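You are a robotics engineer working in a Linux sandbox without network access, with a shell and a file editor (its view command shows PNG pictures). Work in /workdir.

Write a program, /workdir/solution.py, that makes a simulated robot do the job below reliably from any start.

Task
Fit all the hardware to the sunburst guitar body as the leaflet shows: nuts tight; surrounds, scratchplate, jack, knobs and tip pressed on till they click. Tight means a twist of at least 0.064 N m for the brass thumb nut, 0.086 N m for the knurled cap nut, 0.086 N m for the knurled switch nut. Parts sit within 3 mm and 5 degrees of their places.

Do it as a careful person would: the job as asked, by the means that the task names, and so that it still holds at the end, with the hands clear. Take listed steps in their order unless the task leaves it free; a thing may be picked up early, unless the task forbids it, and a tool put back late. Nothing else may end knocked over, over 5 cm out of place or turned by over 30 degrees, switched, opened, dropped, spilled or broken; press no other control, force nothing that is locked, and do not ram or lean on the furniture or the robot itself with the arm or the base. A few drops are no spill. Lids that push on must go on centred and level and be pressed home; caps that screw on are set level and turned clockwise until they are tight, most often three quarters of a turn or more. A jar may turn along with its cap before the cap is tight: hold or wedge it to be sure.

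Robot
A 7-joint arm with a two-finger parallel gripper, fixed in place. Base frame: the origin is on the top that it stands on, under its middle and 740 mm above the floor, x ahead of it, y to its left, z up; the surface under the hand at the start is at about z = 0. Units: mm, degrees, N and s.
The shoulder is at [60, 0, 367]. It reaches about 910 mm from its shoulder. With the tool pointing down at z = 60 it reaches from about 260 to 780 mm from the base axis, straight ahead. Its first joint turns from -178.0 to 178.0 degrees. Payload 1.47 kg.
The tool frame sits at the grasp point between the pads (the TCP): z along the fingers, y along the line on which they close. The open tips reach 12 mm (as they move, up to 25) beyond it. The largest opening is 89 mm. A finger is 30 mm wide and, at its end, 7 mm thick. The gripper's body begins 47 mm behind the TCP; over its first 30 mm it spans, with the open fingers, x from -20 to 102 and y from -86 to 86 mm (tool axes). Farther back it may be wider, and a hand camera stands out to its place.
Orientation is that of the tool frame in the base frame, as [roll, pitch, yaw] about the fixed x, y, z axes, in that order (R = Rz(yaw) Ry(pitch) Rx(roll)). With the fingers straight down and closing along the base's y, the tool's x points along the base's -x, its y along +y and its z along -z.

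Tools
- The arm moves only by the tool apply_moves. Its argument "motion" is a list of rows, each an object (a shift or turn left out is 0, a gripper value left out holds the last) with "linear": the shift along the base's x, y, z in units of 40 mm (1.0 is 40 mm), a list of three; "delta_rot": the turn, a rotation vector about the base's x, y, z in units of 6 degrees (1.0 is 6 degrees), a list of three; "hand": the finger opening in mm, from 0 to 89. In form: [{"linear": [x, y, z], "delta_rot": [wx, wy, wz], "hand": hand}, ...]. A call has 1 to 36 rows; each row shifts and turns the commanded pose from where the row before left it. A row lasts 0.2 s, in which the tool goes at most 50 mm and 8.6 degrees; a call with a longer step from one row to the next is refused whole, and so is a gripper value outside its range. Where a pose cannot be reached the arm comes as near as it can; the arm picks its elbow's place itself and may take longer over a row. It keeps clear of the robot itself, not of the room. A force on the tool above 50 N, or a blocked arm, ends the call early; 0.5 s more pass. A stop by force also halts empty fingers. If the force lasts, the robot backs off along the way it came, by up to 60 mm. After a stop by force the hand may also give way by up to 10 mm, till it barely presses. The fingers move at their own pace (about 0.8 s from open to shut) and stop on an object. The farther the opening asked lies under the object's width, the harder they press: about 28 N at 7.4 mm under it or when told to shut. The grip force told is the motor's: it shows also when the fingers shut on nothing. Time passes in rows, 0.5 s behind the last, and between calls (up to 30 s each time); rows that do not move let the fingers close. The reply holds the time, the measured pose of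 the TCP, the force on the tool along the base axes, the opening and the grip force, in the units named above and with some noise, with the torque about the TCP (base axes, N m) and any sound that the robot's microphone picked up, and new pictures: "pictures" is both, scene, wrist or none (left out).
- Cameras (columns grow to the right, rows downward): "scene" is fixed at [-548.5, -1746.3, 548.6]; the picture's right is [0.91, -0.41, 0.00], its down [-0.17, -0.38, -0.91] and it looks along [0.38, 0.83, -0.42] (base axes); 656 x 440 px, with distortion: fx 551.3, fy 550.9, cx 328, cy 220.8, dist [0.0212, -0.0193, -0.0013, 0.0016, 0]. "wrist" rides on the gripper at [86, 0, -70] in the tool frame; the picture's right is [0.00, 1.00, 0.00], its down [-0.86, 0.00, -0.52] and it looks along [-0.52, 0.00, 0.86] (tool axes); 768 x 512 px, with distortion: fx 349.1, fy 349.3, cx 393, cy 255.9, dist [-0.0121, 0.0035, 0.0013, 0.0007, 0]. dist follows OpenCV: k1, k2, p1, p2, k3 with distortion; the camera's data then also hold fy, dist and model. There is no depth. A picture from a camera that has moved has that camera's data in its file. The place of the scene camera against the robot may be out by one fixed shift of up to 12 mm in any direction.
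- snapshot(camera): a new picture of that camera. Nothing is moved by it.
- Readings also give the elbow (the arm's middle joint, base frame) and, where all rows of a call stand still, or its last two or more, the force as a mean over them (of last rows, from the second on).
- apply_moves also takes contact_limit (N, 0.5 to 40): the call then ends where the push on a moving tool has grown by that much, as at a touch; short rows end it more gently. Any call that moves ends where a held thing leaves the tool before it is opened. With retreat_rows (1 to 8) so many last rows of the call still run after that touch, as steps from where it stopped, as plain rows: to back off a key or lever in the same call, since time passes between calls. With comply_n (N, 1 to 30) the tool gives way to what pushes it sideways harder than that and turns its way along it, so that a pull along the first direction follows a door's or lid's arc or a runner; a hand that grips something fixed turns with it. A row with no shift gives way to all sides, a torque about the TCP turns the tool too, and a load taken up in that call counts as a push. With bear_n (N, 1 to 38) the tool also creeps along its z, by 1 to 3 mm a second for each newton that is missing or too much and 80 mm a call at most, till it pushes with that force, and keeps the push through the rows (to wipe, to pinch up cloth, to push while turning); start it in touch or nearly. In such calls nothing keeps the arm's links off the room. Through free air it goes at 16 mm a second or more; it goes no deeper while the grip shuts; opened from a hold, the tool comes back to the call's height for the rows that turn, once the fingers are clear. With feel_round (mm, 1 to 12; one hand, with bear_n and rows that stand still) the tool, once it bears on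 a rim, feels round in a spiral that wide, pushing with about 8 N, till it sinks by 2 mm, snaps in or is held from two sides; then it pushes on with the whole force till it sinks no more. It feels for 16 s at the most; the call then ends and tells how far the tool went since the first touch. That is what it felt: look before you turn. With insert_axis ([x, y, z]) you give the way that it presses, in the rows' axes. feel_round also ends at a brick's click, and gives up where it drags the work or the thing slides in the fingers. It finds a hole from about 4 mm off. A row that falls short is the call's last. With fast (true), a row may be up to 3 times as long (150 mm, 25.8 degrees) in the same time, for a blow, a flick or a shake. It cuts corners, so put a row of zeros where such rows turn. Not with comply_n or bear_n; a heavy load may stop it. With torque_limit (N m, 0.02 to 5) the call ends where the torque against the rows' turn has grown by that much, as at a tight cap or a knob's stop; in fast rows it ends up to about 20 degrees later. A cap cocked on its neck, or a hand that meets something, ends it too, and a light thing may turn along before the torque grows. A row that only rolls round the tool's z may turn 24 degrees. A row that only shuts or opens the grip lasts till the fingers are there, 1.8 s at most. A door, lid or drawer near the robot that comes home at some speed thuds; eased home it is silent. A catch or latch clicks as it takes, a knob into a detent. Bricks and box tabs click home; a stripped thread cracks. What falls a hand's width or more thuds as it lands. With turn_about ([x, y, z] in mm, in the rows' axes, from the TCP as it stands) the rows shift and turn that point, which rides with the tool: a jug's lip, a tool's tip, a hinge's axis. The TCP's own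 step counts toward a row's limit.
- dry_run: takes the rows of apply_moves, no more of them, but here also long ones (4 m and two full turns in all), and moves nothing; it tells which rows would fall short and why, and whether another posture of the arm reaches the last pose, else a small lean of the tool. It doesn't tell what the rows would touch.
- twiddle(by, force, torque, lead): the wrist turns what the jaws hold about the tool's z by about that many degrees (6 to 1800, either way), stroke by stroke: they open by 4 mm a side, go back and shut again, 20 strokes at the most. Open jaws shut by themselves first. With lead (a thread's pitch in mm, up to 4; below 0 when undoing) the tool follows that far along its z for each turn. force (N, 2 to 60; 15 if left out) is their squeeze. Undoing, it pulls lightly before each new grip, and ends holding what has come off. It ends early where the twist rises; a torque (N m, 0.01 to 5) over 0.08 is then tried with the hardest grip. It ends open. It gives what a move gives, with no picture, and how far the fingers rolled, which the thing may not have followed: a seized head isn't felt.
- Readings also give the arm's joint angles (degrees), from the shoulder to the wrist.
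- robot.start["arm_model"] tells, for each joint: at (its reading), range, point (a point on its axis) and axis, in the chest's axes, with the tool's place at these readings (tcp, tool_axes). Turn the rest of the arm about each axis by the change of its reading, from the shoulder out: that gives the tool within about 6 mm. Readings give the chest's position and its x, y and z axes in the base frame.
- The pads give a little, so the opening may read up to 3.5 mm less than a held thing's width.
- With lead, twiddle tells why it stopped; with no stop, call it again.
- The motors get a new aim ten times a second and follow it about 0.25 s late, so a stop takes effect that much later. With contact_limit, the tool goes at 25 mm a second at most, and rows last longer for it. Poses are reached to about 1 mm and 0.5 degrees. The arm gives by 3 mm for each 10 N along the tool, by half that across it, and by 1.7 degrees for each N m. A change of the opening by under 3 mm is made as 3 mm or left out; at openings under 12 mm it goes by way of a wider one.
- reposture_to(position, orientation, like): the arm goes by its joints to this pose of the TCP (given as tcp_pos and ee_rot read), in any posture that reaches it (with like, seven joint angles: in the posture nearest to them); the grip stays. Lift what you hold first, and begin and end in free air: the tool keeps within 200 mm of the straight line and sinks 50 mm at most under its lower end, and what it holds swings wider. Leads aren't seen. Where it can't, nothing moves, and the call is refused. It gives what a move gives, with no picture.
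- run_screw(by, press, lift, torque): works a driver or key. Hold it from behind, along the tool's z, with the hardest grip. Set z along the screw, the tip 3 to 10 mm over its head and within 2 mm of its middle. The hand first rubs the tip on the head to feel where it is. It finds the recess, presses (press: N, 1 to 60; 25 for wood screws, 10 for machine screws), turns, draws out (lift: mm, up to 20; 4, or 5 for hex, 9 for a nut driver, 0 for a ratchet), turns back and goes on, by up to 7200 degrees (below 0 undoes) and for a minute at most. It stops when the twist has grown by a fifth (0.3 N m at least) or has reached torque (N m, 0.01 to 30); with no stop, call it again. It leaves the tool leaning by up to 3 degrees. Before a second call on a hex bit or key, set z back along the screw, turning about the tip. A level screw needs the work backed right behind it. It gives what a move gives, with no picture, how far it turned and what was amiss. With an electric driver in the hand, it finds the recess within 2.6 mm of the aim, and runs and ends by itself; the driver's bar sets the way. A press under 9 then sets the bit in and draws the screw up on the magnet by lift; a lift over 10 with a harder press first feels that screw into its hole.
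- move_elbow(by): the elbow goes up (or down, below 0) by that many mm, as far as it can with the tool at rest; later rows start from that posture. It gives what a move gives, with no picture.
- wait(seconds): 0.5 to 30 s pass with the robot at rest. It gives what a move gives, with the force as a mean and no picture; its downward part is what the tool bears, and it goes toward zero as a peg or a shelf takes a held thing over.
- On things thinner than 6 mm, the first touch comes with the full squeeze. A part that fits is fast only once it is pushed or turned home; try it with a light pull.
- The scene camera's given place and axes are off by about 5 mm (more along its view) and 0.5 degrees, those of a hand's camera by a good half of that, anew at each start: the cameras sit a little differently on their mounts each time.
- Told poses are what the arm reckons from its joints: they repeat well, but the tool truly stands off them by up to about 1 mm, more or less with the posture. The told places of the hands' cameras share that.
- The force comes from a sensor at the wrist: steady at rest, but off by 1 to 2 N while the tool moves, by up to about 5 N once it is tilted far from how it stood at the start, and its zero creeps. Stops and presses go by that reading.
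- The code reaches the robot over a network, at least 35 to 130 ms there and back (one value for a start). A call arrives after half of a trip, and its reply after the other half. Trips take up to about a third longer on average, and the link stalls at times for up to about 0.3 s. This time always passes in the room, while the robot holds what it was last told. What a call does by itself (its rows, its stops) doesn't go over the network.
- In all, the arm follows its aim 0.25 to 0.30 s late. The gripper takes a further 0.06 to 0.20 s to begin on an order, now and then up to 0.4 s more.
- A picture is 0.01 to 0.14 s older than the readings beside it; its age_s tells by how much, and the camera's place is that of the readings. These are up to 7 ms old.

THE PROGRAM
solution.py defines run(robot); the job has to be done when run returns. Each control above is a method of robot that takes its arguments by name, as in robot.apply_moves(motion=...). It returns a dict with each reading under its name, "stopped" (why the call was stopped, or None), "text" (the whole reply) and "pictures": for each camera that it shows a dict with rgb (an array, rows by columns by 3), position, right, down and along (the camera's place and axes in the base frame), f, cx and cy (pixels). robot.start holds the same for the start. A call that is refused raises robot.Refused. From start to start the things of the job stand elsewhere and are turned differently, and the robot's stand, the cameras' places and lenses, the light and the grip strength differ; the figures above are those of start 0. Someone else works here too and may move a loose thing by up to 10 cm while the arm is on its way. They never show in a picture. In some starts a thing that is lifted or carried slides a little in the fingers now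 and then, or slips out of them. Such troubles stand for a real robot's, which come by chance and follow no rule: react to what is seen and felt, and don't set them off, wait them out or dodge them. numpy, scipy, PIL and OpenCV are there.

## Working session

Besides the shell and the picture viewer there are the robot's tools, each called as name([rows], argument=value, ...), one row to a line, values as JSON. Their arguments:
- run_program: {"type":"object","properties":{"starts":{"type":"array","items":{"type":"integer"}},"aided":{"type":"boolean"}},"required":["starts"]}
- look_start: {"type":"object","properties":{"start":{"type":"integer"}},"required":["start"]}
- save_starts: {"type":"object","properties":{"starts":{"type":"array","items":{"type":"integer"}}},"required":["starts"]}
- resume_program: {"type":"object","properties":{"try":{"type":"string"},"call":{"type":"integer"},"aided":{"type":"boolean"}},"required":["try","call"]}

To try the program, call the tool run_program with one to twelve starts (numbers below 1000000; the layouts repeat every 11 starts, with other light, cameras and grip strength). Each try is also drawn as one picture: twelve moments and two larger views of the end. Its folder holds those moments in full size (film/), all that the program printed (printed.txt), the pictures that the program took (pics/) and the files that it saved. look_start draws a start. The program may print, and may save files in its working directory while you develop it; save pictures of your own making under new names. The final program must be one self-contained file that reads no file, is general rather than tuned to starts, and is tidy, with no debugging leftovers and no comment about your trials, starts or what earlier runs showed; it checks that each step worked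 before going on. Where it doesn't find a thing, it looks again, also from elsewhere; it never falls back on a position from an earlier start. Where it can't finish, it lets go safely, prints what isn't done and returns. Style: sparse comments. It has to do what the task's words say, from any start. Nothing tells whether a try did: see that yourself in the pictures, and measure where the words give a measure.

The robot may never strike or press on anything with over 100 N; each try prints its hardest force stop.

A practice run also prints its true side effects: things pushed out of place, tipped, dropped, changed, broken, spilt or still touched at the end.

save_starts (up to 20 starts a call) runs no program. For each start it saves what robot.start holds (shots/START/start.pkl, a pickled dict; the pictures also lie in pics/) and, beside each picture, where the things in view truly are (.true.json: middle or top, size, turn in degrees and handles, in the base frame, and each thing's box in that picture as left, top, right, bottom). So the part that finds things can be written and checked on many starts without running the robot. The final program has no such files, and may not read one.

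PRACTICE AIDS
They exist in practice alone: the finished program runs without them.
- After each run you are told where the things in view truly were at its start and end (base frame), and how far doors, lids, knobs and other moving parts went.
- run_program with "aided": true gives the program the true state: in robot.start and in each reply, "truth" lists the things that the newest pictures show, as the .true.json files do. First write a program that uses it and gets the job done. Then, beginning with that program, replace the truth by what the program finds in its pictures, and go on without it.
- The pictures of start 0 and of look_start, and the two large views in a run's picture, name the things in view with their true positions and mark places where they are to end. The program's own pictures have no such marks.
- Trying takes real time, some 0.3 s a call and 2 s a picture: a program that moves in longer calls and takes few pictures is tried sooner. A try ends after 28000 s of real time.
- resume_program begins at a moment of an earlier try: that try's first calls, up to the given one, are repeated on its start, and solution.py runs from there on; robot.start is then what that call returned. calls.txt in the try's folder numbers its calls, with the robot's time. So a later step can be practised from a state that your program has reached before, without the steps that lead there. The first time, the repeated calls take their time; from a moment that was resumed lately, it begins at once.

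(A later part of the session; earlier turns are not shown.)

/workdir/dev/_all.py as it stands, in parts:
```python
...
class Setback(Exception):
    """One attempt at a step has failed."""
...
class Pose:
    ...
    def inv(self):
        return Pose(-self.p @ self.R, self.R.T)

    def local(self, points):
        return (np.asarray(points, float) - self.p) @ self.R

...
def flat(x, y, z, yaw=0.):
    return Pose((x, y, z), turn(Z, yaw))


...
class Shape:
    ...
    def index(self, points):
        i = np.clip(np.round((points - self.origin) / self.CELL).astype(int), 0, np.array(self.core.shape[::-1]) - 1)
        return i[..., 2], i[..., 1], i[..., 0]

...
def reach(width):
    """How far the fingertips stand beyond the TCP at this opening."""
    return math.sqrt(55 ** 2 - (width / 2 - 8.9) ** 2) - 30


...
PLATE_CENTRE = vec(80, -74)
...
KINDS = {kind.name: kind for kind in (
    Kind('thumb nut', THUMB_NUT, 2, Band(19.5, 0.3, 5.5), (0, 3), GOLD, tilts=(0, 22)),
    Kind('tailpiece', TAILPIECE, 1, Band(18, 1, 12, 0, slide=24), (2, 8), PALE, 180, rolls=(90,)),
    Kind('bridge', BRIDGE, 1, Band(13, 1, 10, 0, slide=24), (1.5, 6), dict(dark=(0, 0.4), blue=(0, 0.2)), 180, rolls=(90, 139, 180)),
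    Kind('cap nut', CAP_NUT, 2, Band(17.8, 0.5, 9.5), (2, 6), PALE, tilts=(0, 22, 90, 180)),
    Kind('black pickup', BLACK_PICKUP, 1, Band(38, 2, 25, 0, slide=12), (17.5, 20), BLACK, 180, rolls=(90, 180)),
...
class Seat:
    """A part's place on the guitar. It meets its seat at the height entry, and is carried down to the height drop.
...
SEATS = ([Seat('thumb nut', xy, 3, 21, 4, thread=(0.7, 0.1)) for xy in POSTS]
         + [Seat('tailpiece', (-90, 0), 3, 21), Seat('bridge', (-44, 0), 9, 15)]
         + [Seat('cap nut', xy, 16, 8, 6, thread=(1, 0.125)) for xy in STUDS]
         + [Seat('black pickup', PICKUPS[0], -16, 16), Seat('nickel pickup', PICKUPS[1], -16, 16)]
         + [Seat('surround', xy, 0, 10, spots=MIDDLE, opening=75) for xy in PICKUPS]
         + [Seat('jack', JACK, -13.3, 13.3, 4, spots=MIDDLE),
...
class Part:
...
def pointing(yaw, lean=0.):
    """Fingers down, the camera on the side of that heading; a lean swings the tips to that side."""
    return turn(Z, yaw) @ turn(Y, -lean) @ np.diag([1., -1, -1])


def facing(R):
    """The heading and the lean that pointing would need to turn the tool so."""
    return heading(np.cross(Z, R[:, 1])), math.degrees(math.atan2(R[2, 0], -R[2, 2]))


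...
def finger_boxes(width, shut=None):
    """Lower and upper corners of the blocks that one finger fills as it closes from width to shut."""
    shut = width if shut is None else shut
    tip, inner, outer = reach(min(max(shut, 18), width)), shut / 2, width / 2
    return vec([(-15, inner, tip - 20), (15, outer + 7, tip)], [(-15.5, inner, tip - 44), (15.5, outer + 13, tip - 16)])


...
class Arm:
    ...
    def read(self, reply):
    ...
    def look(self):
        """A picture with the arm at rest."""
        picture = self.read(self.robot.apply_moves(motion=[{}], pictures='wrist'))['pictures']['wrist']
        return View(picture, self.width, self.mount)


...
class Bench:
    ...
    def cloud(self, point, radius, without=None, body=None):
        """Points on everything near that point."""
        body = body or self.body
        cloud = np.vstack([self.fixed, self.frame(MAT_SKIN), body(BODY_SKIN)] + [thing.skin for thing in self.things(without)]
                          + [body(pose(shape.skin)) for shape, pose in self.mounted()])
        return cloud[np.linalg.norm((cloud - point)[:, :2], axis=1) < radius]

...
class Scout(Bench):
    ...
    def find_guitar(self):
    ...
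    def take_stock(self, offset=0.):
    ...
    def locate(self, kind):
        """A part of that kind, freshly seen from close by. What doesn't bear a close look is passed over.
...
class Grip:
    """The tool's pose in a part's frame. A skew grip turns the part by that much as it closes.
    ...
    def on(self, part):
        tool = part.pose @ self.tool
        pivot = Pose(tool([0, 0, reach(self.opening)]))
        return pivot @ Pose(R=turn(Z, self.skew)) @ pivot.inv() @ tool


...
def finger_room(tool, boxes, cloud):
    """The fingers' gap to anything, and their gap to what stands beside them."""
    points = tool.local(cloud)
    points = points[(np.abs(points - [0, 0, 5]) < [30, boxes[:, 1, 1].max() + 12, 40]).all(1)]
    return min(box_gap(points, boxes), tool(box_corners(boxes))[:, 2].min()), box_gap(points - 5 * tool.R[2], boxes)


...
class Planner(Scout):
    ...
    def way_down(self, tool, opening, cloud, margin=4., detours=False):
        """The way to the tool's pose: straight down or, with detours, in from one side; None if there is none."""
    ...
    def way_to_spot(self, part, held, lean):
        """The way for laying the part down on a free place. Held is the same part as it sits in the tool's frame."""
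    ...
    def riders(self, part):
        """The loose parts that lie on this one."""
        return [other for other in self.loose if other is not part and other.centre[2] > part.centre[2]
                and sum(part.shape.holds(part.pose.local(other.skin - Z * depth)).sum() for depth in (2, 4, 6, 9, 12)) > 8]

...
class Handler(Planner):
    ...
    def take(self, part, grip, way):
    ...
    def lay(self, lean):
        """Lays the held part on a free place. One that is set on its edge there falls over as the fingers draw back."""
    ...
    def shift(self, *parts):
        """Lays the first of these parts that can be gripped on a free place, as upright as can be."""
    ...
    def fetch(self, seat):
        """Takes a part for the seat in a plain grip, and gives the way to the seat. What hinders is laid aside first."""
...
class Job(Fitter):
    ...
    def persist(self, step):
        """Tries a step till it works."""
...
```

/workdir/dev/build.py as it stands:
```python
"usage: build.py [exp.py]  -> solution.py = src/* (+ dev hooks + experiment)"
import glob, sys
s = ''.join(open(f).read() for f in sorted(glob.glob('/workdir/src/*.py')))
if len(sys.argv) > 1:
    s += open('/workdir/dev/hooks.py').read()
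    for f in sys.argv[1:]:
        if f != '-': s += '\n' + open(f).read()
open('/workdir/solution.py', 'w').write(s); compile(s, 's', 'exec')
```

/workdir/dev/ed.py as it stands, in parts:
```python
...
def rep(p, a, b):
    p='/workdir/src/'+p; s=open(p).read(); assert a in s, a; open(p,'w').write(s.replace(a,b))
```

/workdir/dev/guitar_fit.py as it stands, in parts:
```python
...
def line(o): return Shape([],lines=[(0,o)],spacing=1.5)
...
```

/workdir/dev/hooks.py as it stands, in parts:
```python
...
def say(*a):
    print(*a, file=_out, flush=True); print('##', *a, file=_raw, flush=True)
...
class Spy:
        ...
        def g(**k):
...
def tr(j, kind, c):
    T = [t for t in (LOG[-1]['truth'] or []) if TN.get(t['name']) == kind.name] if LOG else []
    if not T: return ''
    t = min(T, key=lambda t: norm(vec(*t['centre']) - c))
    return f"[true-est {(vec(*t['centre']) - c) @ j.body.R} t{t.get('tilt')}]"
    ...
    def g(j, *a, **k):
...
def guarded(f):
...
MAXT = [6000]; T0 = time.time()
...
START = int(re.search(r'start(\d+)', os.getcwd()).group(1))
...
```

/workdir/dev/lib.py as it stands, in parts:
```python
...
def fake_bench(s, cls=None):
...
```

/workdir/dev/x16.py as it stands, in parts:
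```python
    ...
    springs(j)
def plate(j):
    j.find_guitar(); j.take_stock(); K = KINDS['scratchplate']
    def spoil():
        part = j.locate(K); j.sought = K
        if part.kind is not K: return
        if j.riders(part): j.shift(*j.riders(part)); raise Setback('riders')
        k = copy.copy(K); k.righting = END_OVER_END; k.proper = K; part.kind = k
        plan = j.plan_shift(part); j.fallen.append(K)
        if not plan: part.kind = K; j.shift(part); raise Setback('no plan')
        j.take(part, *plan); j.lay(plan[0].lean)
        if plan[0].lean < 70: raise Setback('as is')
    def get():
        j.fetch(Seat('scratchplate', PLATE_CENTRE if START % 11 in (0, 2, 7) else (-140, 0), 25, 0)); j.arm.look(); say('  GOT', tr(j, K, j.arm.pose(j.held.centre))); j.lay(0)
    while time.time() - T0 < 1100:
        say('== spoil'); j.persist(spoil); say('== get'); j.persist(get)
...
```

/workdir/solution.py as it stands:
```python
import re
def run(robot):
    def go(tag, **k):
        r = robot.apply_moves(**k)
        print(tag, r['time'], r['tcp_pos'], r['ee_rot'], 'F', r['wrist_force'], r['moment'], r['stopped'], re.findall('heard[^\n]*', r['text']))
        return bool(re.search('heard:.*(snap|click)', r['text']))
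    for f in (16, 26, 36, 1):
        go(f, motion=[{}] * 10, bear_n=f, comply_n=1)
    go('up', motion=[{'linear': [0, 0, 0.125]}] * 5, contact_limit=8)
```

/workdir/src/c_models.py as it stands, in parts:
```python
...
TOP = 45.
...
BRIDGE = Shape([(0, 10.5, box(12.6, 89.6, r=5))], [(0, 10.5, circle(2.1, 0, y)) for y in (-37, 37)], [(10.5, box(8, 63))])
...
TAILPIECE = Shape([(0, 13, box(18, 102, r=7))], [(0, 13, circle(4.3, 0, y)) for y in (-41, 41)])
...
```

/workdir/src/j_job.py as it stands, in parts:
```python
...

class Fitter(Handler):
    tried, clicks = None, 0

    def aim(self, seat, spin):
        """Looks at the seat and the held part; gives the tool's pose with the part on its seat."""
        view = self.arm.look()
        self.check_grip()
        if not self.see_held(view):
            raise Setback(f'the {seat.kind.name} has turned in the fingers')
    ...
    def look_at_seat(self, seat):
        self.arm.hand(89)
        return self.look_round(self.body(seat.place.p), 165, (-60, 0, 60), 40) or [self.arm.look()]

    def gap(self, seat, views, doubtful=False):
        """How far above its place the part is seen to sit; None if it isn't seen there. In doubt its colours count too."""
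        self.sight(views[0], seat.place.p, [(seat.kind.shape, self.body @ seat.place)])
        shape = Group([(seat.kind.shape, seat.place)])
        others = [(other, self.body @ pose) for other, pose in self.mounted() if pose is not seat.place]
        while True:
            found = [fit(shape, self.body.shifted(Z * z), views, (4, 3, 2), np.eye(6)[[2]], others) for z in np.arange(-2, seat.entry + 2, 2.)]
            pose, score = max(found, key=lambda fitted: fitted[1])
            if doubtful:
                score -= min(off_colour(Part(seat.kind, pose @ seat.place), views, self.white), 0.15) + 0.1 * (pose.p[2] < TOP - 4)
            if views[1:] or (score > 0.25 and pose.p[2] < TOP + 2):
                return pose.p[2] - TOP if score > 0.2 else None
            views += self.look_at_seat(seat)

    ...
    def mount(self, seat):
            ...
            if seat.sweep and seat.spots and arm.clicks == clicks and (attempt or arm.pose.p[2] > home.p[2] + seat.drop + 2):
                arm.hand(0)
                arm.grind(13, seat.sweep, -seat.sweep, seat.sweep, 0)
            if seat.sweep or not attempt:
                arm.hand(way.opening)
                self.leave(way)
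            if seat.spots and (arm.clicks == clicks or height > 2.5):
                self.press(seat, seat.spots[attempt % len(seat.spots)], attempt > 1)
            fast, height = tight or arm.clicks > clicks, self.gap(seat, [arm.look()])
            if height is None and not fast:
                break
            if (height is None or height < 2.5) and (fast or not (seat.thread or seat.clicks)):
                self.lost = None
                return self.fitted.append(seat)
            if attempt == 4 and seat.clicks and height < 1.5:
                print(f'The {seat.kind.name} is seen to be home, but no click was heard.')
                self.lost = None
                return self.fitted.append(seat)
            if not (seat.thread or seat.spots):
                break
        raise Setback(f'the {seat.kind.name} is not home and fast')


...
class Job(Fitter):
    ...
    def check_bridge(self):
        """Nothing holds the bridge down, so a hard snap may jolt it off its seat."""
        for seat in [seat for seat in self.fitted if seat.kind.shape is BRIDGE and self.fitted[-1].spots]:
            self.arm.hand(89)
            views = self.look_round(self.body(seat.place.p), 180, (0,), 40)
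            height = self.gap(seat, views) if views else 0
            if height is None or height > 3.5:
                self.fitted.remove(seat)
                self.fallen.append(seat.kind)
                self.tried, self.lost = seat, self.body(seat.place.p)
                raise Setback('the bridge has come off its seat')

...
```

```bash
cd /workdir; cat > /tmp/e41.py <<'E'
exec(open('/workdir/dev/ed.py').read())
rep('j_job.py', """        while True:
            found = [fit(shape""", """        least = 0.32 if seat.kind.shape in BARS else 0.2
        while True:
            found = [fit(shape""")
rep('j_job.py', """            if views[1:] or (score > 0.25 and pose.p[2] < TOP + 2):
                return pose.p[2] - TOP if score > 0.2 else None""", """            if views[1:] or (score > least + 0.05 and pose.p[2] < TOP + 2):
                return pose.p[2] - TOP if score > least else None""")
rep('j_job.py', """            fast, height = tight or arm.clicks > clicks, self.gap(seat, [arm.look()])
            if height is None and not fast:
                break
""", """            fast = tight or arm.clicks > clicks
            height = self.gap(seat, self.look_at_seat(seat) if seat.kind.shape in BARS else [arm.look()])
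            if height is None and not fast:
                break
""")
rep('j_job.py', """        raise Setback(f'the {seat.kind.name} is not home and fast')""", """        self.fallen.append(seat.kind)
        raise Setback(f'the {seat.kind.name} is not home and fast')""")
rep('j_job.py', "class Fitter(Handler):", "BARS = (TAILPIECE, BRIDGE)\n\n\nclass Fitter(Handler):")
E
python3 /tmp/e41.py; sed -n 1,12p src/j_job.py; sed -n 48,94p src/c_models.py; cat /tmp/t9.py; cat dev/x10.py dev/x15.py
```

```text
# ---------------------------------------------------------------- fitting a part

BARS = (TAILPIECE, BRIDGE)


class Fitter(Handler):
    tried, clicks = None, 0

    def aim(self, seat, spin):
        """Looks at the seat and the held part; gives the tool's pose with the part on its seat."""
LYING_BRIDGE = Shape([(0, 10, box(12.8, 89.6, r=6)), (10, 13.2, box(3, 61))], [(0, 10, circle(2.1, 0, y)) for y in (-37, 37)],
                     [(10, box(8, 63))])
TAILPIECE = Shape([(0, 13, box(18, 102, r=7))], [(0, 13, circle(4.3, 0, y)) for y in (-41, 41)])
NICKEL_PICKUP = Shape([(0, 24.6, box(37.2, 69.2))], lines=dots(25.4, 2.6, POLES))
BLACK_PICKUP = Shape([(0, 1.5, box(38, 70))] + [(1.5, 25.3, box(18.6, 70, x, r=9.2)) for x in (-9.5, 9.5)],
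                     lines=dots(25.8, 2.6, POLES))
SURROUND = Shape([(0, 8, box(46, 90, r=3))], [(0, 8, box(39, 71))], dots(8, 2, [(0, -40.5), (0, 40.5)]))
BATTERY_BLOCK = Shape([(0, 16.5, box(44.4, 25, -1.5))], lines=[(16.5, box(12.2, 25, 14.6))])
SCRATCHPLATE = Shape([(0, 10, circle(2, *xy)) for xy in PLATE_PEGS] + [(10, 12.5, PLATE_OUTLINE)], lines=dots(12.7, 2.5, PLATE_PEGS))

PEGS = zip(itertools.product((-52, 0, 52), (78, 26, -26, -78)), (5, 8.6, 6.5, 6, 0, 6, 6, 5, 6, 8.6, 6.5, 5),
           (1.4, 5.5, 3.5, 2.6, 0, 2.6, 2.6, 1.6, 2.6, 5.5, 3.5, 1.6))
TRAY = Shape([(0, 10, box(153, 204.5)), (10, 24, circle(9.5, 0, 78))]
             + [solid for xy, collar, pin in PEGS if pin for solid in ((10, 17, circle(collar, *xy)), (17, 21, circle(pin, *xy)))],
             [(10, 24, circle(7, 0, 78))])


class Band:
    """Where the pads can hold a part: an upright line from z0 to z1, amid faces that lie across the heading.

    What there is of the part below the height base is in the fingers' way.
    """

    def __init__(self, width, z0, z1, across=None, at=(0, 0), slide=0, base=-9):
        self.width, self.line = width, level(np.tile(at, (20, 1)), 0) + Z * np.linspace(z0, z1, 20)[:, None]
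        self.sides = range(0, 360, 15) if across is None else (across - 90, across + 90)
        self.slide, self.base = slide, base


class Kind:
    """A sort of part. It looks the same after a turn by period (0: round), and may lie at these tilts.

    In a plain grip the fingertips reach down to a height between the two given as tips; pinch is the tool's lean
    and the part's offset on the pads. The tints bound the shares of the colour cues. A long part may fall over by these rolls.
    """

    def __init__(self, name, shape, count, band, tips, tints, period=0, tilts=(0,), rolls=(), pinch=(0, 0)):
        self.name, self.shape, self.count, self.band, self.tips, self.pinch = name, shape, count, band, tips, pinch
        self.tints, self.period, self.tilts, self.upright, self.proper, self.righting = tints, period, tilts, self, self, None
        foot = shape.points[shape.points[:, 2] < 0.6]
        self.topple = math.degrees(math.atan2(np.abs(foot[:, :2]).max(0).min(), shape.bulk[:, 2].mean()))
        self.toppled, self.long_axis = [self.rolled(roll) for roll in rolls], (shape.high - shape.low)[:2].argmax()
        self.two_faced = shape in (THUMB_NUT, SWITCH_NUT, WASHER)
        self.mirrors = shape in (TAILPIECE, BRIDGE, CAP_NUT, NICKEL_PICKUP, JACK_CUP, SWITCH_NUT)
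        self.marks = Shape([], lines=shape.lines, spacing=1) if 180 in rolls and period == 180 else None

    def slants(self, fallen):
exec(open('/workdir/dev/lib.py').read())
j=ck_bench('036',57,0); K=KINDS['scratchplate']; F=K.toppled[0]
j.loose=[p for p in j.loose if p.kind.name in('gold knob','black knob')]; j.fallen=[K]; j.sought=K
print(F.band.line[0],F.band.sides,F.topple,F.shape.low,F.shape.high)
for yaw in range(0,360,45):
    q=Part(F,j.frame@flat(409,140,0,yaw))
    for g in itertools.islice(grips(q,j.cloud(q.centre,330,q),False),2):
        tool=g.on(q); print(yaw,np.round(facing(tool.R)),g.lean,round(g.bite,1),round(g.cost,1),'corner',tool(box_corners(finger_boxes(4)))[:,2].min().round(1),bool(j.way_down(tool,g.opening,j.cloud(q.centre,330,q),detours=True)),bool(j.way_to_spot(q,Part(F,g.tool.inv()),g.lean)))
print([(round(c,1),l) for c,t,b,l in holds(q,F.band.sides[0],-30,-30,False)][:5])
run = guarded(run)
import random
RNG = random.Random(START)
def dropper(j):
    a = j.arm; j.left = None
    def drop():
        j.left = None; here = a.pose; w = j.held.kind.band.width; d = turn(Z, RNG.uniform(0, 360)) @ X
        there = Pose(here.p + d * RNG.uniform(5, 30) + Z * 10, turn(turn(Z, RNG.uniform(0, 360)) @ X, RNG.uniform(10, 32)) @ here.R)
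        if j.hand_gap(there, w + 20, j.bulk()) < 15 or j.leeway(a.joints, [there]) < 0: there = here.shifted(Z * 4)
        rows = a.rows(here, [there]); rows[-1]['hand'] = min(w + 20, 89)
        a.read(a.robot.apply_moves(motion=rows + [{}])); a.hand(w - 8); a.move(here); a.stalls += 1
        say('  INJECTED drop', j.held.kind.name, j.frame.local(here.p), a.width)
    jump = a.jump
    def g(*p):
        r = jump(*p)
        if j.left and j.held and r:
            j.left -= 1
            if j.left == 0: drop(); return False
        return r
    a.jump = g
    return drop
FORCE = [0]
_plan, _shift = Planner.plan_shift, Handler.shift
def plan_shift(j, part, makeshift=False):
    return None if part.kind.upright in j.fallen and FORCE[0] > makeshift else _plan(j, part, makeshift)
def shift(j, *parts):
    forced = FORCE[0] * (parts[0].kind.upright in j.fallen)
    if forced: say('  FORCED', ('', 'pinch', 'push')[forced]); parts = parts[:1]
    try: return _shift(j, *parts)
    finally:
        if forced: FORCE[0] = 0
Planner.plan_shift, Handler.shift = plan_shift, shift
def drill(j):
    drop = dropper(j); j.find_guitar(); j.take_stock()
    for name in NAMES:
        if time.time() - T0 > 2300: break
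        seats = [s for s in SEATS if s.kind.name == name] + [Seat(name, xy, 25, 0) for xy in ((45, 0), (120, 0), (120, 40), (-140, 0))]
        seat = next((s for s in seats if j.way_to_bare_seat(s, j.body)), None); todo = [1]; FORCE[:] = [RNG.choice((0, 0, 1, 1, 2))]
        if not seat: continue
        def step():
            say('==', name, f't{j.arm.reply["time"]:.0f} real {time.time() - T0:.0f}')
            if time.time() - T0 > 2800: raise GiveUp('time')
            way = j.fetch(seat); j.arm.look()
            say('  GOT', name, tr(j, seat.kind, j.arm.pose(j.held.centre)))
            if todo:
                todo.pop(); j.left = RNG.randint(1, 6); j.go(way); drop(); j.check_grip()
            j.lay(0)
        try: j.persist(step); say('  OK', name)
        except GiveUp as e: say('  !! SKIP', name, e); j.let_go()
def flips(j):
    j.find_guitar(); j.take_stock()
    while len(j.fitted) < len(SEATS) and time.time() - T0 < 2300:
        kind = SEATS[len(j.fitted)].kind
        if kind.name != 'washer':
            def spoil():
                part = j.locate(kind); j.sought = kind
                if part.pose.tilt > 1: j.shift(part); part = j.locate(kind)
                j.fallen.append(kind); part.pose = part.pose @ Pose(2 * kind.shape.centre, turn(Y, 180)); say('  SPOIL', kind.name)
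            j.persist(spoil)
        try: j.persist(j.fit_next)
        except GiveUp as e: say('  !! SKIP', e); j.let_go(); j.fitted.append(SEATS[len(j.fitted)])
ALL = ['jack', 'scratchplate', 'bridge', 'cap nut', 'black pickup', 'gold knob', 'tailpiece', 'scratchplate', 'surround', 'thumb nut', 'tip', 'nickel pickup', 'bridge', 'battery', 'scratchplate', 'black knob', 'cap nut', 'surround', 'switch nut', 'thumb nut', 'washer', 'tailpiece']
k = 2 * (START % 11); NAMES = ALL[k:] + ALL[:k]
if START == 63: Job.work = flips; SEATS[:] = [SEATS[0], SEATS[1]]
else: Job.work = drill
run = guarded(run)
```

```bash
cd /workdir; cat > dev/x17.py <<'E'
def spoil_plan(j, part):
    K = part.kind; band = K.band; middle, tip = band.line.mean(0), reach(band.width); cloud = j.cloud(part.centre, 330, part)
    for pitch, offset, depth, side in itertools.product((-32,), (12, 8, 0, -8, -12), (4, 2, 6), (180, 0)):
        R = pointing(side, pitch); g = Grip(K, Pose(middle + R @ (-offset, 0, depth - tip), R), band.width + 9, 3, 0, 75)
        tool = g.on(part); line = g.tool.local(band.line)
        if (np.abs(line[:, 0]) < 13.5).all() and (line[:, 2] < tip - 2).all() and finger_room(tool, finger_boxes(g.opening, band.width), cloud)[0] > 0.5:
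            way = j.way_down(tool, g.opening, cloud, detours=True)
            if way and j.way_to_spot(part, Part(K, g.tool.inv()), 75): return g, way
def plate(j):
    j.find_guitar(); j.take_stock(); K = KINDS['scratchplate']
    def spoil():
        part = j.locate(K); j.sought = K
        if part.kind is not K: return
        if j.riders(part): j.shift(*j.riders(part)); raise Setback('riders')
        plan = spoil_plan(j, part); j.fallen.append(K)
        if not plan: j.shift(part); raise Setback('no plan')
        j.take(part, *plan); j.lay(75)
    def get():
        j.fetch(Seat('scratchplate', PLATE_CENTRE if START % 11 in (0, 2, 7) else (-140, 0), 25, 0)); j.arm.look(); say('  GOT', tr(j, K, j.arm.pose(j.held.centre))); j.lay(0)
    while time.time() - T0 < 700:
        say('== spoil'); j.persist(spoil); say('== get'); j.persist(get)
if START in (104, 108):
    SEATS[:] = [SEATS[n] for n in (0, 2, 6, 8, 10, 11, 12, 15, 19)]; MAXT[0] = 1700
elif START == 100:
    SEATS[:] = [SEATS[n] for n in (0, 1, 2, 3, 4, 13, 14, 19)]; MAXT[0] = 1700
else: Job.work = plate; MAXT[0] = 900
run = guarded(run)
E
OMP_NUM_THREADS=1 python3 - <<'E'
exec(open('/workdir/dev/lib.py').read())
s=open('/workdir/dev/x17.py').read(); exec(s[:s.index('def plate')])
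for n in (2,3):
    j=fake_bench(n,Job); K=KINDS['scratchplate']; j.loose=[p for p in j.loose if p.kind.name in('gold knob','black knob')]; j.sought=K
    for yaw in (0,90,180,270):
        q=Part(K,j.frame@flat(409,140,0,yaw)); r=spoil_plan(j,q); print(n,yaw,r and (r[0].tool.p,facing(r[0].tool.R)))
E
python3 dev/build.py dev/x17.py
```

```text
2 0 (array([-35.33,   4.8 ,  34.42]), (180.0, -32.0))
2 90 None
2 180 (array([-35.33,   4.8 ,  34.42]), (180.0, -32.0))
2 270 None
3 0 (array([-35.33,   4.8 ,  34.42]), (180.0, -32.0))
3 90 None
3 180 (array([-35.33,   4.8 ,  34.42]), (180.0, -32.0))
3 270 None
```

run_program(starts=[100,104,108,101,102], aided=true)

```text
start 100: the program ran to its end; ended at 1701 s after 853 calls; force stops 1, the hardest at 50 N; side effects: none; picture: runs/042_start100/film.png
truly, at the start (base frame, mm): guitar bridge middle [205.0, -130.0, 7.0], turned -88.0 degrees; guitar tailpiece middle [360.0, -165.0, 7.0], turned 89.0 degrees; nickel humbucker middle [220.0, 552.0, 13.0], turned 169.0 degrees; blue block battery middle [405.0, -396.0, 9.0], turned -112.0 degrees; black switch washer middle [286.0, -301.0, 15.0], turned -93.0 degrees; brass thumb nut middle [175.0, -232.0, 13.0], turned -100.0 degrees; knurled cap nut middle [249.0, -249.0, 19.0], turned -102.0 degrees; brass thumb nut middle [151.0, -290.0, 13.0], turned -103.0 degrees; knurled cap nut middle [217.0, -286.0, 16.0], turned -114.0 degrees; cream pickup surround middle [505.0, 427.0, 4.0], turned -58.0 degrees; cream scratchplate middle [518.0, -228.0, 7.0], turned 132.0 degrees; knurled switch nut middle [295.0, -229.0, 14.0], turned -79.0 degrees; amber switch tip middle [409.0, -116.0, 6.0], turned -67.0 degrees; gold volume knob middle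 [336.0, -387.0, 8.0], turned -106.0 degrees; gold volume knob middle [266.0, -178.0, 18.0], turned 87.0 degrees; black tone knob middle [368.0, -219.0, 8.0], turned -25.0 degrees
truly, at the end (base frame, mm): guitar bridge middle [283.0, 161.0, 61.0], turned -90.0 degrees; guitar tailpiece middle [284.0, 208.0, 55.0], turned 89.0 degrees; nickel humbucker middle [220.0, 552.0, 13.0], turned 169.0 degrees; blue block battery middle [405.0, -396.0, 9.0], turned -112.0 degrees; black switch washer middle [360.0, -31.0, 46.0], turned -49.0 degrees; knurled cap nut middle [249.0, -249.0, 19.0], turned -102.0 degrees; cream pickup surround middle [505.0, 427.0, 4.0], turned -58.0 degrees; cream scratchplate middle [518.0, -228.0, 7.0], turned 132.0 degrees; knurled switch nut middle [361.0, -31.0, 51.0], turned -17.0 degrees; amber switch tip middle [29.0, -428.0, 6.0], turned -93.0 degrees; gold volume knob middle [336.0, -387.0, 8.0], turned -106.0 degrees; gold volume knob middle [266.0, -178.0, 18.0], turned 87.0 degrees; black tone knob middle [368.0, -219.0, 8.0], turned -25.0 degrees; black tone knob middle [427.0, -328.0, 8.0], turned -58.0 degrees; round jack cup middle [396.0, -267.0, 11.0], turned -20.0 degrees; purple plug middle [126.0, -426.0, 10.0], turned 63.0 degrees
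CRASH ion.py", line 2541, in look2
    if a.reply['time'] > MAXT[0]: raise RuntimeError('dev time limit')
                                  ^^^^^^^^^^^^^^^^^^^^^^^^^^^^^^^^^^^^
RuntimeError: dev time limit

start 104: the program ran to its end; ended at 1350 s after 696 calls; force stops 1, the hardest at 50 N; side effects: none; picture: runs/042_start104/film.png
truly, at the start (base frame, mm): guitar bridge middle [269.0, 80.0, 7.0], turned 143.0 degrees; guitar tailpiece middle [550.0, 295.0, 7.0], turned 4.0 degrees; black humbucker middle [-275.0, 478.0, 13.0], turned 128.0 degrees; blue block battery middle [500.0, 242.0, 9.0], turned 133.0 degrees; black switch washer middle [458.0, 31.0, 15.0], turned -43.0 degrees; brass thumb nut middle [341.0, 52.0, 13.0], turned -46.0 degrees; knurled cap nut middle [348.0, 2.0, 19.0], turned -67.0 degrees; brass thumb nut middle [378.0, -61.0, 13.0], turned -47.0 degrees; knurled cap nut middle [400.0, -30.0, 23.0], turned -45.0 degrees; cream pickup surround middle [-23.0, 673.0, 4.0], turned -161.0 degrees; cream scratchplate middle [539.0, 107.0, 7.0], turned -48.0 degrees; knurled switch nut middle [417.0, 72.0, 14.0], turned -40.0 degrees; amber switch tip middle [493.0, 200.0, 6.0], turned -72.0 degrees; gold volume knob middle [305.0, -78.0, 8.0], turned -18.0 degrees; gold volume knob middle [367.0, 104.0, 18.0], turned -63.0 degrees; black tone knob middle [461.0, 113.0, 12.0], turned 133.0 degrees
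truly, at the end (base frame, mm): guitar bridge middle [269.0, 80.0, 7.0], turned 143.0 degrees; guitar tailpiece middle [92.0, 385.0, 55.0], turned 135.0 degrees; nickel humbucker middle [277.0, -245.0, 13.0], turned 131.0 degrees; black humbucker middle [156.0, 324.0, 42.0], turned 135.0 degrees; black switch washer middle [458.0, 31.0, 15.0], turned -43.0 degrees; brass thumb nut middle [151.0, 380.0, 51.0], turned 8.0 degrees; knurled cap nut middle [348.0, 2.0, 19.0], turned -67.0 degrees; brass thumb nut middle [378.0, -61.0, 13.0], turned -47.0 degrees; knurled cap nut middle [400.0, -30.0, 23.0], turned -45.0 degrees; cream pickup surround middle [-159.0, 343.0, 4.0], turned 51.0 degrees; cream pickup surround middle [156.0, 323.0, 49.0], turned 136.0 degrees; cream scratchplate middle [162.0, 213.0, 45.0], turned -45.0 degrees; knurled switch nut middle [417.0, 72.0, 14.0], turned -40.0 degrees; amber switch tip middle [316.0, 274.0, 67.0], turned 118.0 degrees; gold volume knob middle [305.0, -78.0, 8.0], turned -18.0 degrees; gold volume knob middle [37.0, 327.0, 56.0], turned -93.0 degrees
All the hardware is fitted.

start 108: the program ran to its end; ended at 1461 s after 756 calls; force stops 0; side effects: none; picture: runs/042_start108/film.png
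truly, at the start (base frame, mm): guitar bridge middle [543.0, 265.0, 7.0], turned 151.0 degrees; guitar tailpiece middle [290.0, 110.0, 7.0], turned -45.0 degrees; nickel humbucker middle [1.0, 538.0, 13.0], turned -72.0 degrees; black humbucker middle [-208.0, 345.0, 13.0], turned 74.0 degrees; blue block battery middle [406.0, 196.0, 9.0], turned 64.0 degrees; black switch washer middle [401.0, -29.0, 18.0], turned -45.0 degrees; brass thumb nut middle [333.0, -54.0, 13.0], turned -33.0 degrees; knurled cap nut middle [306.0, 15.0, 16.0], turned -35.0 degrees; brass thumb nut middle [297.0, -79.0, 16.0], turned -50.0 degrees; knurled cap nut middle [272.0, -23.0, 16.0], turned -42.0 degrees; cream pickup surround middle [-117.0, 585.0, 4.0], turned -170.0 degrees; cream scratchplate middle [484.0, 107.0, 7.0], turned -60.0 degrees; knurled switch nut middle [382.0, 35.0, 14.0], turned -32.0 degrees; gold volume knob middle [446.0, 128.0, 12.0], turned -92.0 degrees; gold volume knob middle [289.0, 66.0, 8.0], turned -159.0 degrees; black tone knob middle [351.0, -2.0, 21.0], turned -154.0 degrees
truly, at the end (base frame, mm): guitar bridge middle [543.0, 265.0, 7.0], turned 151.0 degrees; guitar tailpiece middle [57.0, 350.0, 55.0], turned -44.0 degrees; nickel humbucker middle [600.0, -10.0, 13.0], turned -1.0 degrees; black humbucker middle [121.0, 289.0, 42.0], turned -44.0 degrees; black switch washer middle [401.0, -29.0, 18.0], turned -45.0 degrees; brass thumb nut middle [116.0, 345.0, 51.0], turned 114.0 degrees; knurled cap nut middle [306.0, 15.0, 16.0], turned -35.0 degrees; brass thumb nut middle [297.0, -79.0, 16.0], turned -50.0 degrees; knurled cap nut middle [272.0, -23.0, 16.0], turned -42.0 degrees; cream pickup surround middle [121.0, 288.0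, 49.0], turned -45.0 degrees; cream pickup surround middle [233.0, -210.0, 4.0], turned 129.0 degrees; cream scratchplate middle [128.0, 179.0, 45.0], turned -44.0 degrees; knurled switch nut middle [382.0, 35.0, 14.0], turned -32.0 degrees; amber switch tip middle [282.0, 241.0, 68.0], turned -61.0 degrees; gold volume knob middle [353.0, 150.0, 12.0], turned -113.0 degrees; gold volume knob middle [3.0, 292.0, 56.0], turned -132.0 degrees
All the hardware is fitted.

start 101: the program ran to its end; ended at 907 s after 467 calls; force stops 0; side effects: none; picture: runs/042_start101/film.png
truly, at the start (base frame, mm): guitar bridge middle [580.0, -50.0, 7.0], turned -49.0 degrees; guitar tailpiece middle [367.0, 14.0, 7.0], turned -90.0 degrees; nickel humbucker middle [183.0, 563.0, 13.0], turned -166.0 degrees; black humbucker middle [274.0, 681.0, 13.0], turned 120.0 degrees; blue block battery middle [496.0, 9.0, 9.0], turned 6.0 degrees; black switch washer middle [313.0, -154.0, 18.0], turned -90.0 degrees; knurled cap nut middle [253.0, -87.0, 16.0], turned -106.0 degrees; knurled cap nut middle [257.0, -127.0, 16.0], turned -97.0 degrees; cream scratchplate middle [470.0, -168.0, 7.0], turned 138.0 degrees; knurled switch nut middle [300.0, -68.0, 14.0], turned -94.0 degrees; gold volume knob middle [528.0, -62.0, 8.0], turned 23.0 degrees; gold volume knob middle [369.0, -241.0, 8.0], turned 86.0 degrees; black tone knob middle [489.0, -125.0, 8.0], turned 26.0 degrees; black tone knob middle [344.0, -94.0, 18.0], turned 94.0 degrees; round jack cup middle [276.0, -9.0, 11.0], turned -56.0 degrees; purple plug middle [338.0, -276.0, 10.0], turned 117.0 degrees
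truly, at the end (base frame, mm): guitar bridge middle [580.0, -50.0, 7.0], turned -49.0 degrees; guitar tailpiece middle [367.0, 14.0, 7.0], turned -90.0 degrees; nickel humbucker middle [183.0, 563.0, 13.0], turned -166.0 degrees; black humbucker middle [274.0, 681.0, 13.0], turned 120.0 degrees; blue block battery middle [496.0, 9.0, 9.0], turned 6.0 degrees; brass thumb nut middle [207.0, -84.0, 13.0], turned -85.0 degrees; brass thumb nut middle [199.0, -135.0, 13.0], turned -87.0 degrees; cream scratchplate middle [22.0, -280.0, 7.0], turned -97.0 degrees; amber switch tip middle [144.0, -127.0, 6.0], turned -165.0 degrees; purple plug middle [176.0, -276.0, 10.0], turned 63.0 degrees; black plug middle [177.0, -323.0, 10.0], turned 57.0 degrees; white plug middle [177.0, -369.0, 10.0], turned 50.0 degrees; red plug middle [177.0, -415.0, 10.0], turned 50.0 degrees; black lead middle [257.0, -290.0, 6.0]; purple lead middle [257.0, -239.0, 6.0]; red lead middle [257.0, -386.0, 6.0]
CRASH ion.py", line 2541, in look2
    if a.reply['time'] > MAXT[0]: raise RuntimeError('dev time limit')
                                  ^^^^^^^^^^^^^^^^^^^^^^^^^^^^^^^^^^^^
RuntimeError: dev time limit

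start 102: the program ran to its end; ended at 669 s after 347 calls; force stops 0; side effects: none; picture: runs/042_start102/film.png
truly, at the start (base frame, mm): guitar bridge middle [230.0, -130.0, 7.0], turned 68.0 degrees; guitar tailpiece middle [320.0, 128.0, 7.0], turned -45.0 degrees; blue block battery middle [484.0, 258.0, 9.0], turned 116.0 degrees; black switch washer middle [401.0, -29.0, 18.0], turned -45.0 degrees; brass thumb nut middle [304.0, -74.0, 13.0], turned -40.0 degrees; knurled cap nut middle [292.0, -13.0, 16.0], turned -52.0 degrees; brass thumb nut middle [340.0, -89.0, 13.0], turned -41.0 degrees; knurled cap nut middle [354.0, -42.0, 16.0], turned -62.0 degrees; cream pickup surround middle [-264.0, 354.0, 4.0], turned 80.0 degrees; cream scratchplate middle [527.0, 75.0, 7.0], turned 167.0 degrees; knurled switch nut middle [327.0, 65.0, 14.0], turned -45.0 degrees; amber switch tip middle [471.0, 196.0, 6.0], turned 65.0 degrees; gold volume knob middle [481.0, 143.0, 8.0], turned -28.0 degrees; gold volume knob middle [239.0, -38.0, 21.0], turned 45.0 degrees; black tone knob middle [427.0, -68.0, 8.0], turned 138.0 degrees; black tone knob middle [351.0, 23.0, 18.0], turned -160.0 degrees
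truly, at the end (base frame, mm): guitar bridge middle [230.0, -130.0, 7.0], turned 68.0 degrees; guitar tailpiece middle [320.0, 128.0, 7.0], turned -45.0 degrees; blue block battery middle [484.0, 258.0, 9.0], turned 116.0 degrees; cream pickup surround middle [-264.0, 354.0, 4.0], turned 80.0 degrees; cream scratchplate middle [244.0, -280.0, 7.0], turned 35.0 degrees; gold volume knob middle [481.0, 143.0, 8.0], turned -28.0 degrees; gold volume knob middle [239.0, -38.0, 21.0], turned 45.0 degrees; black tone knob middle [427.0, -68.0, 8.0], turned 138.0 degrees; black tone knob middle [351.0, 23.0, 18.0], turned -160.0 degrees; purple plug middle [391.0, -212.0, 10.0], turned 108.0 degrees; purple plug middle [505.0, -98.0, 10.0], turned 162.0 degrees
Not fitted: thumb nut, thumb nut, tailpiece, bridge, cap nut, cap nut, black pickup, nickel pickup, surround, surround, jack, battery, scratchplate, washer, switch nut, gold knob, gold knob, black knob, black knob, tip.
```

```bash
cd /workdir; for s in 100 104 108; do echo "--- $s"; grep -a "^==\|!!\|screw\|press\|gap\|drag\|real" runs/042_start$s/out.txt | grep -av "^CK" | cut -c1-130; grep -a -n "above 50\|50 N\|force on the tool" runs/042_start$s/raw.txt | cut -c1-250 | head -3; done
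```

```text
--- 100
== thumb nut
  screw True off [ 0.1 -0.7 -0.8]
  gap v42 0.0 [true-est [-0.1 -1.1  0.1] t0]
== thumb nut
  screw True off [ 0.4  0.  -1.2]
  gap v49 0.1 [true-est [ 0.3 -0.7  0.1] t0]
== tailpiece
  gap v58 -1.0 [true-est [-0.7 -0.2  0.5] t0]
== bridge
  gap v71 -0.5 [true-est [ 0.4 -1.1  1.8] t0]
== cap nut
  screw True off [-0.5  0.3 -4.6]
  gap v78 -0.2 [true-est [ 0.1 -1.4  0.1] t0]
== washer
  !! take t1014 v82: the fingers missed the washer
== washer
  gap v95 0.3 [true-est [-0.5 -1.  -0.2] t0]
== switch nut
  screw True off [ 0.7 -0.9 -0.1]
  gap v102 0.5 [true-est [-0.4 -0.4 -0.2] t0]
== tip
real time 2358
698:627 t1301 apply 1  11.3  -> [148.9  76.   27.8] [180.    0.1  74.1] F [-2.  -2.6  0.8] Mz -0.01 w 20.0  stopped in row 1: the force on the tool passed its limit at 50 N (the readings are from after the stop) [-24  10  14 162 -16   9 -68]
--- 104
== thumb nut
  screw True off [ 0.2 -1.   0. ]
  gap v40 -0.3 [true-est [ 1.  -0.3  0.1] t0]
== tailpiece
  gap v56 -1.0 [true-est [ 0.7 -0.3  0.5] t0]
== black pickup
  gap v63 0.5 [true-est [ 1.  -0.9  0.1] t0]
== surround
  press clicks 1 stages [(4, 9.6, 0)]
  gap v70 0.4 [true-est [ 1.2 -1.1  0. ] t0]
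== jack
  press clicks 2 stages [(4, 14.9, 1)]
  gap v77 0.5 
== battery
  drag -110 True dragged -109.1
  !! insert t856 v88: the part has left the fingers
== battery
  press clicks 2 stages [(4, 6.3, 2)]
  gap v101 0.1 [true-est [ 1.5 -1.3  0.8] t0]
== scratchplate
  press clicks 3 stages [(4, 7.4, 2)]
  gap v108 0.3 [true-est [ 1.1 -1.2  0.1] t0]
== gold knob
  drag 109 True dragged -0.7
  press clicks 4 stages [(4, 19.9, 3)]
  gap v118 -0.4 [true-est [ 1.  -1.1  0.2] t0]
== tip
  press clicks 5 stages [(4, 35.0, 4)]
  gap v137 -1.7 [true-est [ 1.1 -0.6 -0.5] t1]
== []
real time 1654
792:692 t1339 apply 10   {'bear_n': 27, 'comply_n': 1} -> [148.   78.3  55.2] [179.8  -0.3  44.9] F [-0.8  0.1  1. ] Mz -0.01 w 0.0 heard: snap ;  stopped in row 3: the force on the tool passed its limit at 50 N (the readings are from after the stop)
--- 108
== thumb nut
  screw True off [-0.  -0.  -0.2]
  gap v38 0.0 [true-est [-0.7 -0.8  0.1] t0]
== tailpiece
  gap v47 -0.2 [true-est [-1.2 -0.2  0.5] t0]
== black pickup
  gap v54 -0.3 [true-est [-0.6  0.5  0.1] t0]
== surround
  press clicks 1 stages [(4, 9.6, 0)]
  gap v61 1.4 [true-est [-0.  -0.7  0. ] t0]
== jack
  press clicks 2 stages [(4, 12.1, 1)]
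  gap v68 1.4 [true-est [-1.  -1.8  0.8] t0]
== battery
  drag -160 True dragged -159.0
  press clicks 2 stages [(4, 8.0, 2)]
  gap v86 -0.3 [true-est [ 0.2 -0.6  0.8] t0]
== scratchplate
  !! mount t1057 v101: a part has moved
== scratchplate
  press clicks 3 stages [(4, 7.3, 2)]
  gap v110 0.7 [true-est [-0.5 -0.4  0.1] t0]
== gold knob
  drag 159 True dragged -0.2
  gap v130 0.2 [true-est [-0.1  0.1  0.2] t0]
== tip
  press clicks 5 stages [(4, 33.0, 4)]
  gap v137 -2.6 [true-est [-0.5  0.3  0.5] t0]
== []
real time 1736
```

```bash
cd /workdir; for s in 101 102; do echo "--- $s"; cut -c1-140 runs/042_start$s/out.txt | head -48; done
```

```text
--- 101
  take_stock 20 missing []
CK n=0 t=116.7 call=71 real=193 cpu=43
== spoil
  inspect v35 scratchplate  [435.  138.9   6.3] t0 s0.67 [true-est [-1.3 -0.8  0.7] t0]
  take scratchplate lean 0>0 roll -18 bite 6.0 w40.4 miss [ 0.1  0.  -0.4]
  lay [490.  151.    6.6] t0
  spot_guitar [ 0.1 -0.6 45. ] 0.0
  inspect v41 scratchplate  [491.2 150.8   6.3] t0 s0.68 [true-est [-1.6 -0.1  0.7] t0]
  take scratchplate lean -32>75 roll 86 bite 3.0 w39.6 miss [ 0.   0.  -0.3]
  lay [550.1 130.   55.9] t107
== get
  inspect v47 scratchplate ROLL0 [588.1 101.4   6.4] t0 s0.56 [true-est [-0.9  0.4  0.6] t180]
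  take scratchplate lean -30>75 roll 180 bite 7.0 w8.8 miss [ 0.4  0.  -0.1]
  lay [ 549.8 -310.8   23.7] t105
  inspect v51 scratchplate  [ 545.6 -331.1    6.3] t0 s0.69 [true-est [-0.9  0.4  0.7] t0]
  take scratchplate lean 0>0 roll 3 bite 5.5 w40.4 miss [-0.4  0.  -0.4]
  GOT [true-est [-0.1  0.8  0.3] t0]
  lay [ 549.9 -310.3    6.4] t0
== spoil
  inspect v56 scratchplate  [ 550.6 -310.2    6.3] t0 s0.65 [true-est [-1.1  0.5  0.7] t0]
  take scratchplate lean -32>75 roll -83 bite 3.0 w39.2 miss [-0.2  0.  -0.1]
  lay [ 549.7 -310.4   55.4] t107
== get
  inspect v62 scratchplate ROLL0 [ 543.4 -358.1    6.4] t0 s0.60 [true-est [-0.4  0.4  0.6] t180]
  take scratchplate lean 0>0 roll 180 bite 7.5 w8.8 miss [ 0.9  0.  -0.8]
  lay [ 549.6 -310.1    6.3] t0
  inspect v68 scratchplate ROLL0 [ 550.5 -309.5    6.4] t0 s0.58 [true-est [-1.  -0.2  0.6] t180]
  take scratchplate lean -30>75 roll 87 bite 7.0 w8.8 miss [ 0.2  0.  -0. ]
  lay [ 550.1 -310.9   23.3] t105
  inspect v72 scratchplate  [ 546.9 -329.1    6.3] t0 s0.67 [true-est [-0.2  0.3  0.7] t0]
  take scratchplate lean 0>0 roll 3 bite 5.5 w40.4 miss [-0.2  0.  -0. ]
  GOT [true-est [0.2 1.3 0.4] t0]
  lay [ 549.9 -309.7    6.7] t0
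== spoil
  inspect v77 scratchplate  [ 550.4 -309.6    6.3] t0 s0.62 [true-est [-0.9 -0.1  0.7] t0]
  take scratchplate lean -32>75 roll -82 bite 3.0 w39.2 miss [-0.2  0.   0. ]
  !! lay t656 v78: the part has left the fingers
  spot_guitar [ 0.1 -0.5 45. ] -0.0
  add_missing scratchplate[ 523. -346.    6.]m3.4
  look_about v84 [ 550.  -309.9    0. ] missing []
  inspect v89 scratchplate ROLL0 [ 523.4 -346.5    6.4] t0 s0.57 [true-est [-0.5  0.5  0.6] t180]
== get
  inspect v94 scratchplate ROLL0 [ 523.4 -346.5    6.3] t0 s0.56 [true-est [-0.5  0.5  0.7] t180]
  take scratchplate lean 0>0 roll 154 bite 7.5 w8.8 miss [-0.1  0.  -0.9]
  lay [ 550.  -311.     6.4] t0
  inspect v100 scratchplate ROLL0 [ 551.4 -310.9    6.4] t0 s0.58 [true-est [-0.9  0.2  0.6] t180]
  take scratchplate lean -30>75 roll 87 bite 7.0 w8.8 miss [ 0.2  0.  -0.3]
  !! lay t814 v101: the part has left the fingers
--- 102
  take_stock 20 missing []
CK n=0 t=128.3 call=75 real=209 cpu=40
== spoil
  inspect v34 scratchplate  [437.6 141.7   6.3] t0 s0.70 [true-est [-0.4  0.4  0.7] t0]
  take scratchplate lean 0>0 roll -20 bite 6.0 w40.5 miss [-0.1  0.  -0. ]
  lay [529.8 130.7   6.6] t0
  spot_guitar [ 0. -0. 45.] 0.0
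  inspect v40 scratchplate  [531.2 130.1   6.3] t0 s0.76 [true-est [-0.   0.2  0.7] t0]
  take scratchplate lean 0>0 roll -92 bite 6.0 w40.5 miss [-0.   0.  -0.2]
  lay [529.8 129.6   7.1] t0
  spot_guitar [ 0. -0. 45.] 0.0
  inspect v46 scratchplate  [530.2 128.6   6.3] t0 s0.71 [true-est [-0.4  0.3  0.7] t0]
  take scratchplate lean 0>0 roll -85 bite 6.0 w40.5 miss [-0.5  0.  -0.2]
  lay [529.8 129.5   6.6] t0
  spot_guitar [ 0.  -0.2 45. ] 0.0
  inspect v52 scratchplate  [530.3 129.4   6.3] t0 s0.75 [true-est [0.2 0.2 0.7] t0]
  take scratchplate lean 0>0 roll -93 bite 6.0 w40.5 miss [-0.1  0.  -0.1]
  lay [529.9 130.5   6.6] t0
  spot_guitar [ 0.1 -0.  45. ] 0.0
  inspect v58 scratchplate  [530.3 129.9   6.3] t0 s0.71 [true-est [-0.5  0.4  0.7] t0]
  take scratchplate lean 0>0 roll -85 bite 6.0 w40.5 miss [0.1 0.  0.6]
  lay [530.1 130.1   6.2] t0
  spot_guitar [ 0.2 -0.1 45. ] 0.0
  inspect v64 scratchplate  [530.9 129.7   6.3] t0 s0.75 [true-est [0.3 0.7 0.7] t0]
  !! leave t504 v65: the part has left the fingers
  spot_guitar [ 0.1 -0.2 45. ] 0.0
  add_missing scratchplate[506.  96.   7.]m3.3
  look_about v71 [530.3 129.8   0. ] missing []
  inspect v76 scratchplate ROLL0 [506.2  96.1   6.3] t0 s0.61 [true-est [-0.4  0.2  0.7] t180]
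== get
  inspect v81 scratchplate ROLL0 [506.2  95.9   6.4] t0 s0.59 [true-est [-0.4  0.4  0.6] t180]
  take scratchplate lean -30>75 roll -4 bite 7.0 w8.8 miss [-0.7  0.   0.5]
  lay [ 490.4 -289.8   22.5] t105
  inspect v85 scratchplate  [ 485.6 -310.5    6.3] t0 s0.72 [true-est [0.  0.9 0.7] t0]
  take scratchplate lean 0>0 roll 4 bite 5.5 w40.5 miss [0.2 0.  0.4]
  GOT [true-est [0.6 0.4 0.6] t0]
  lay [ 489.5 -309.5    6.4] t0
real time 738
```

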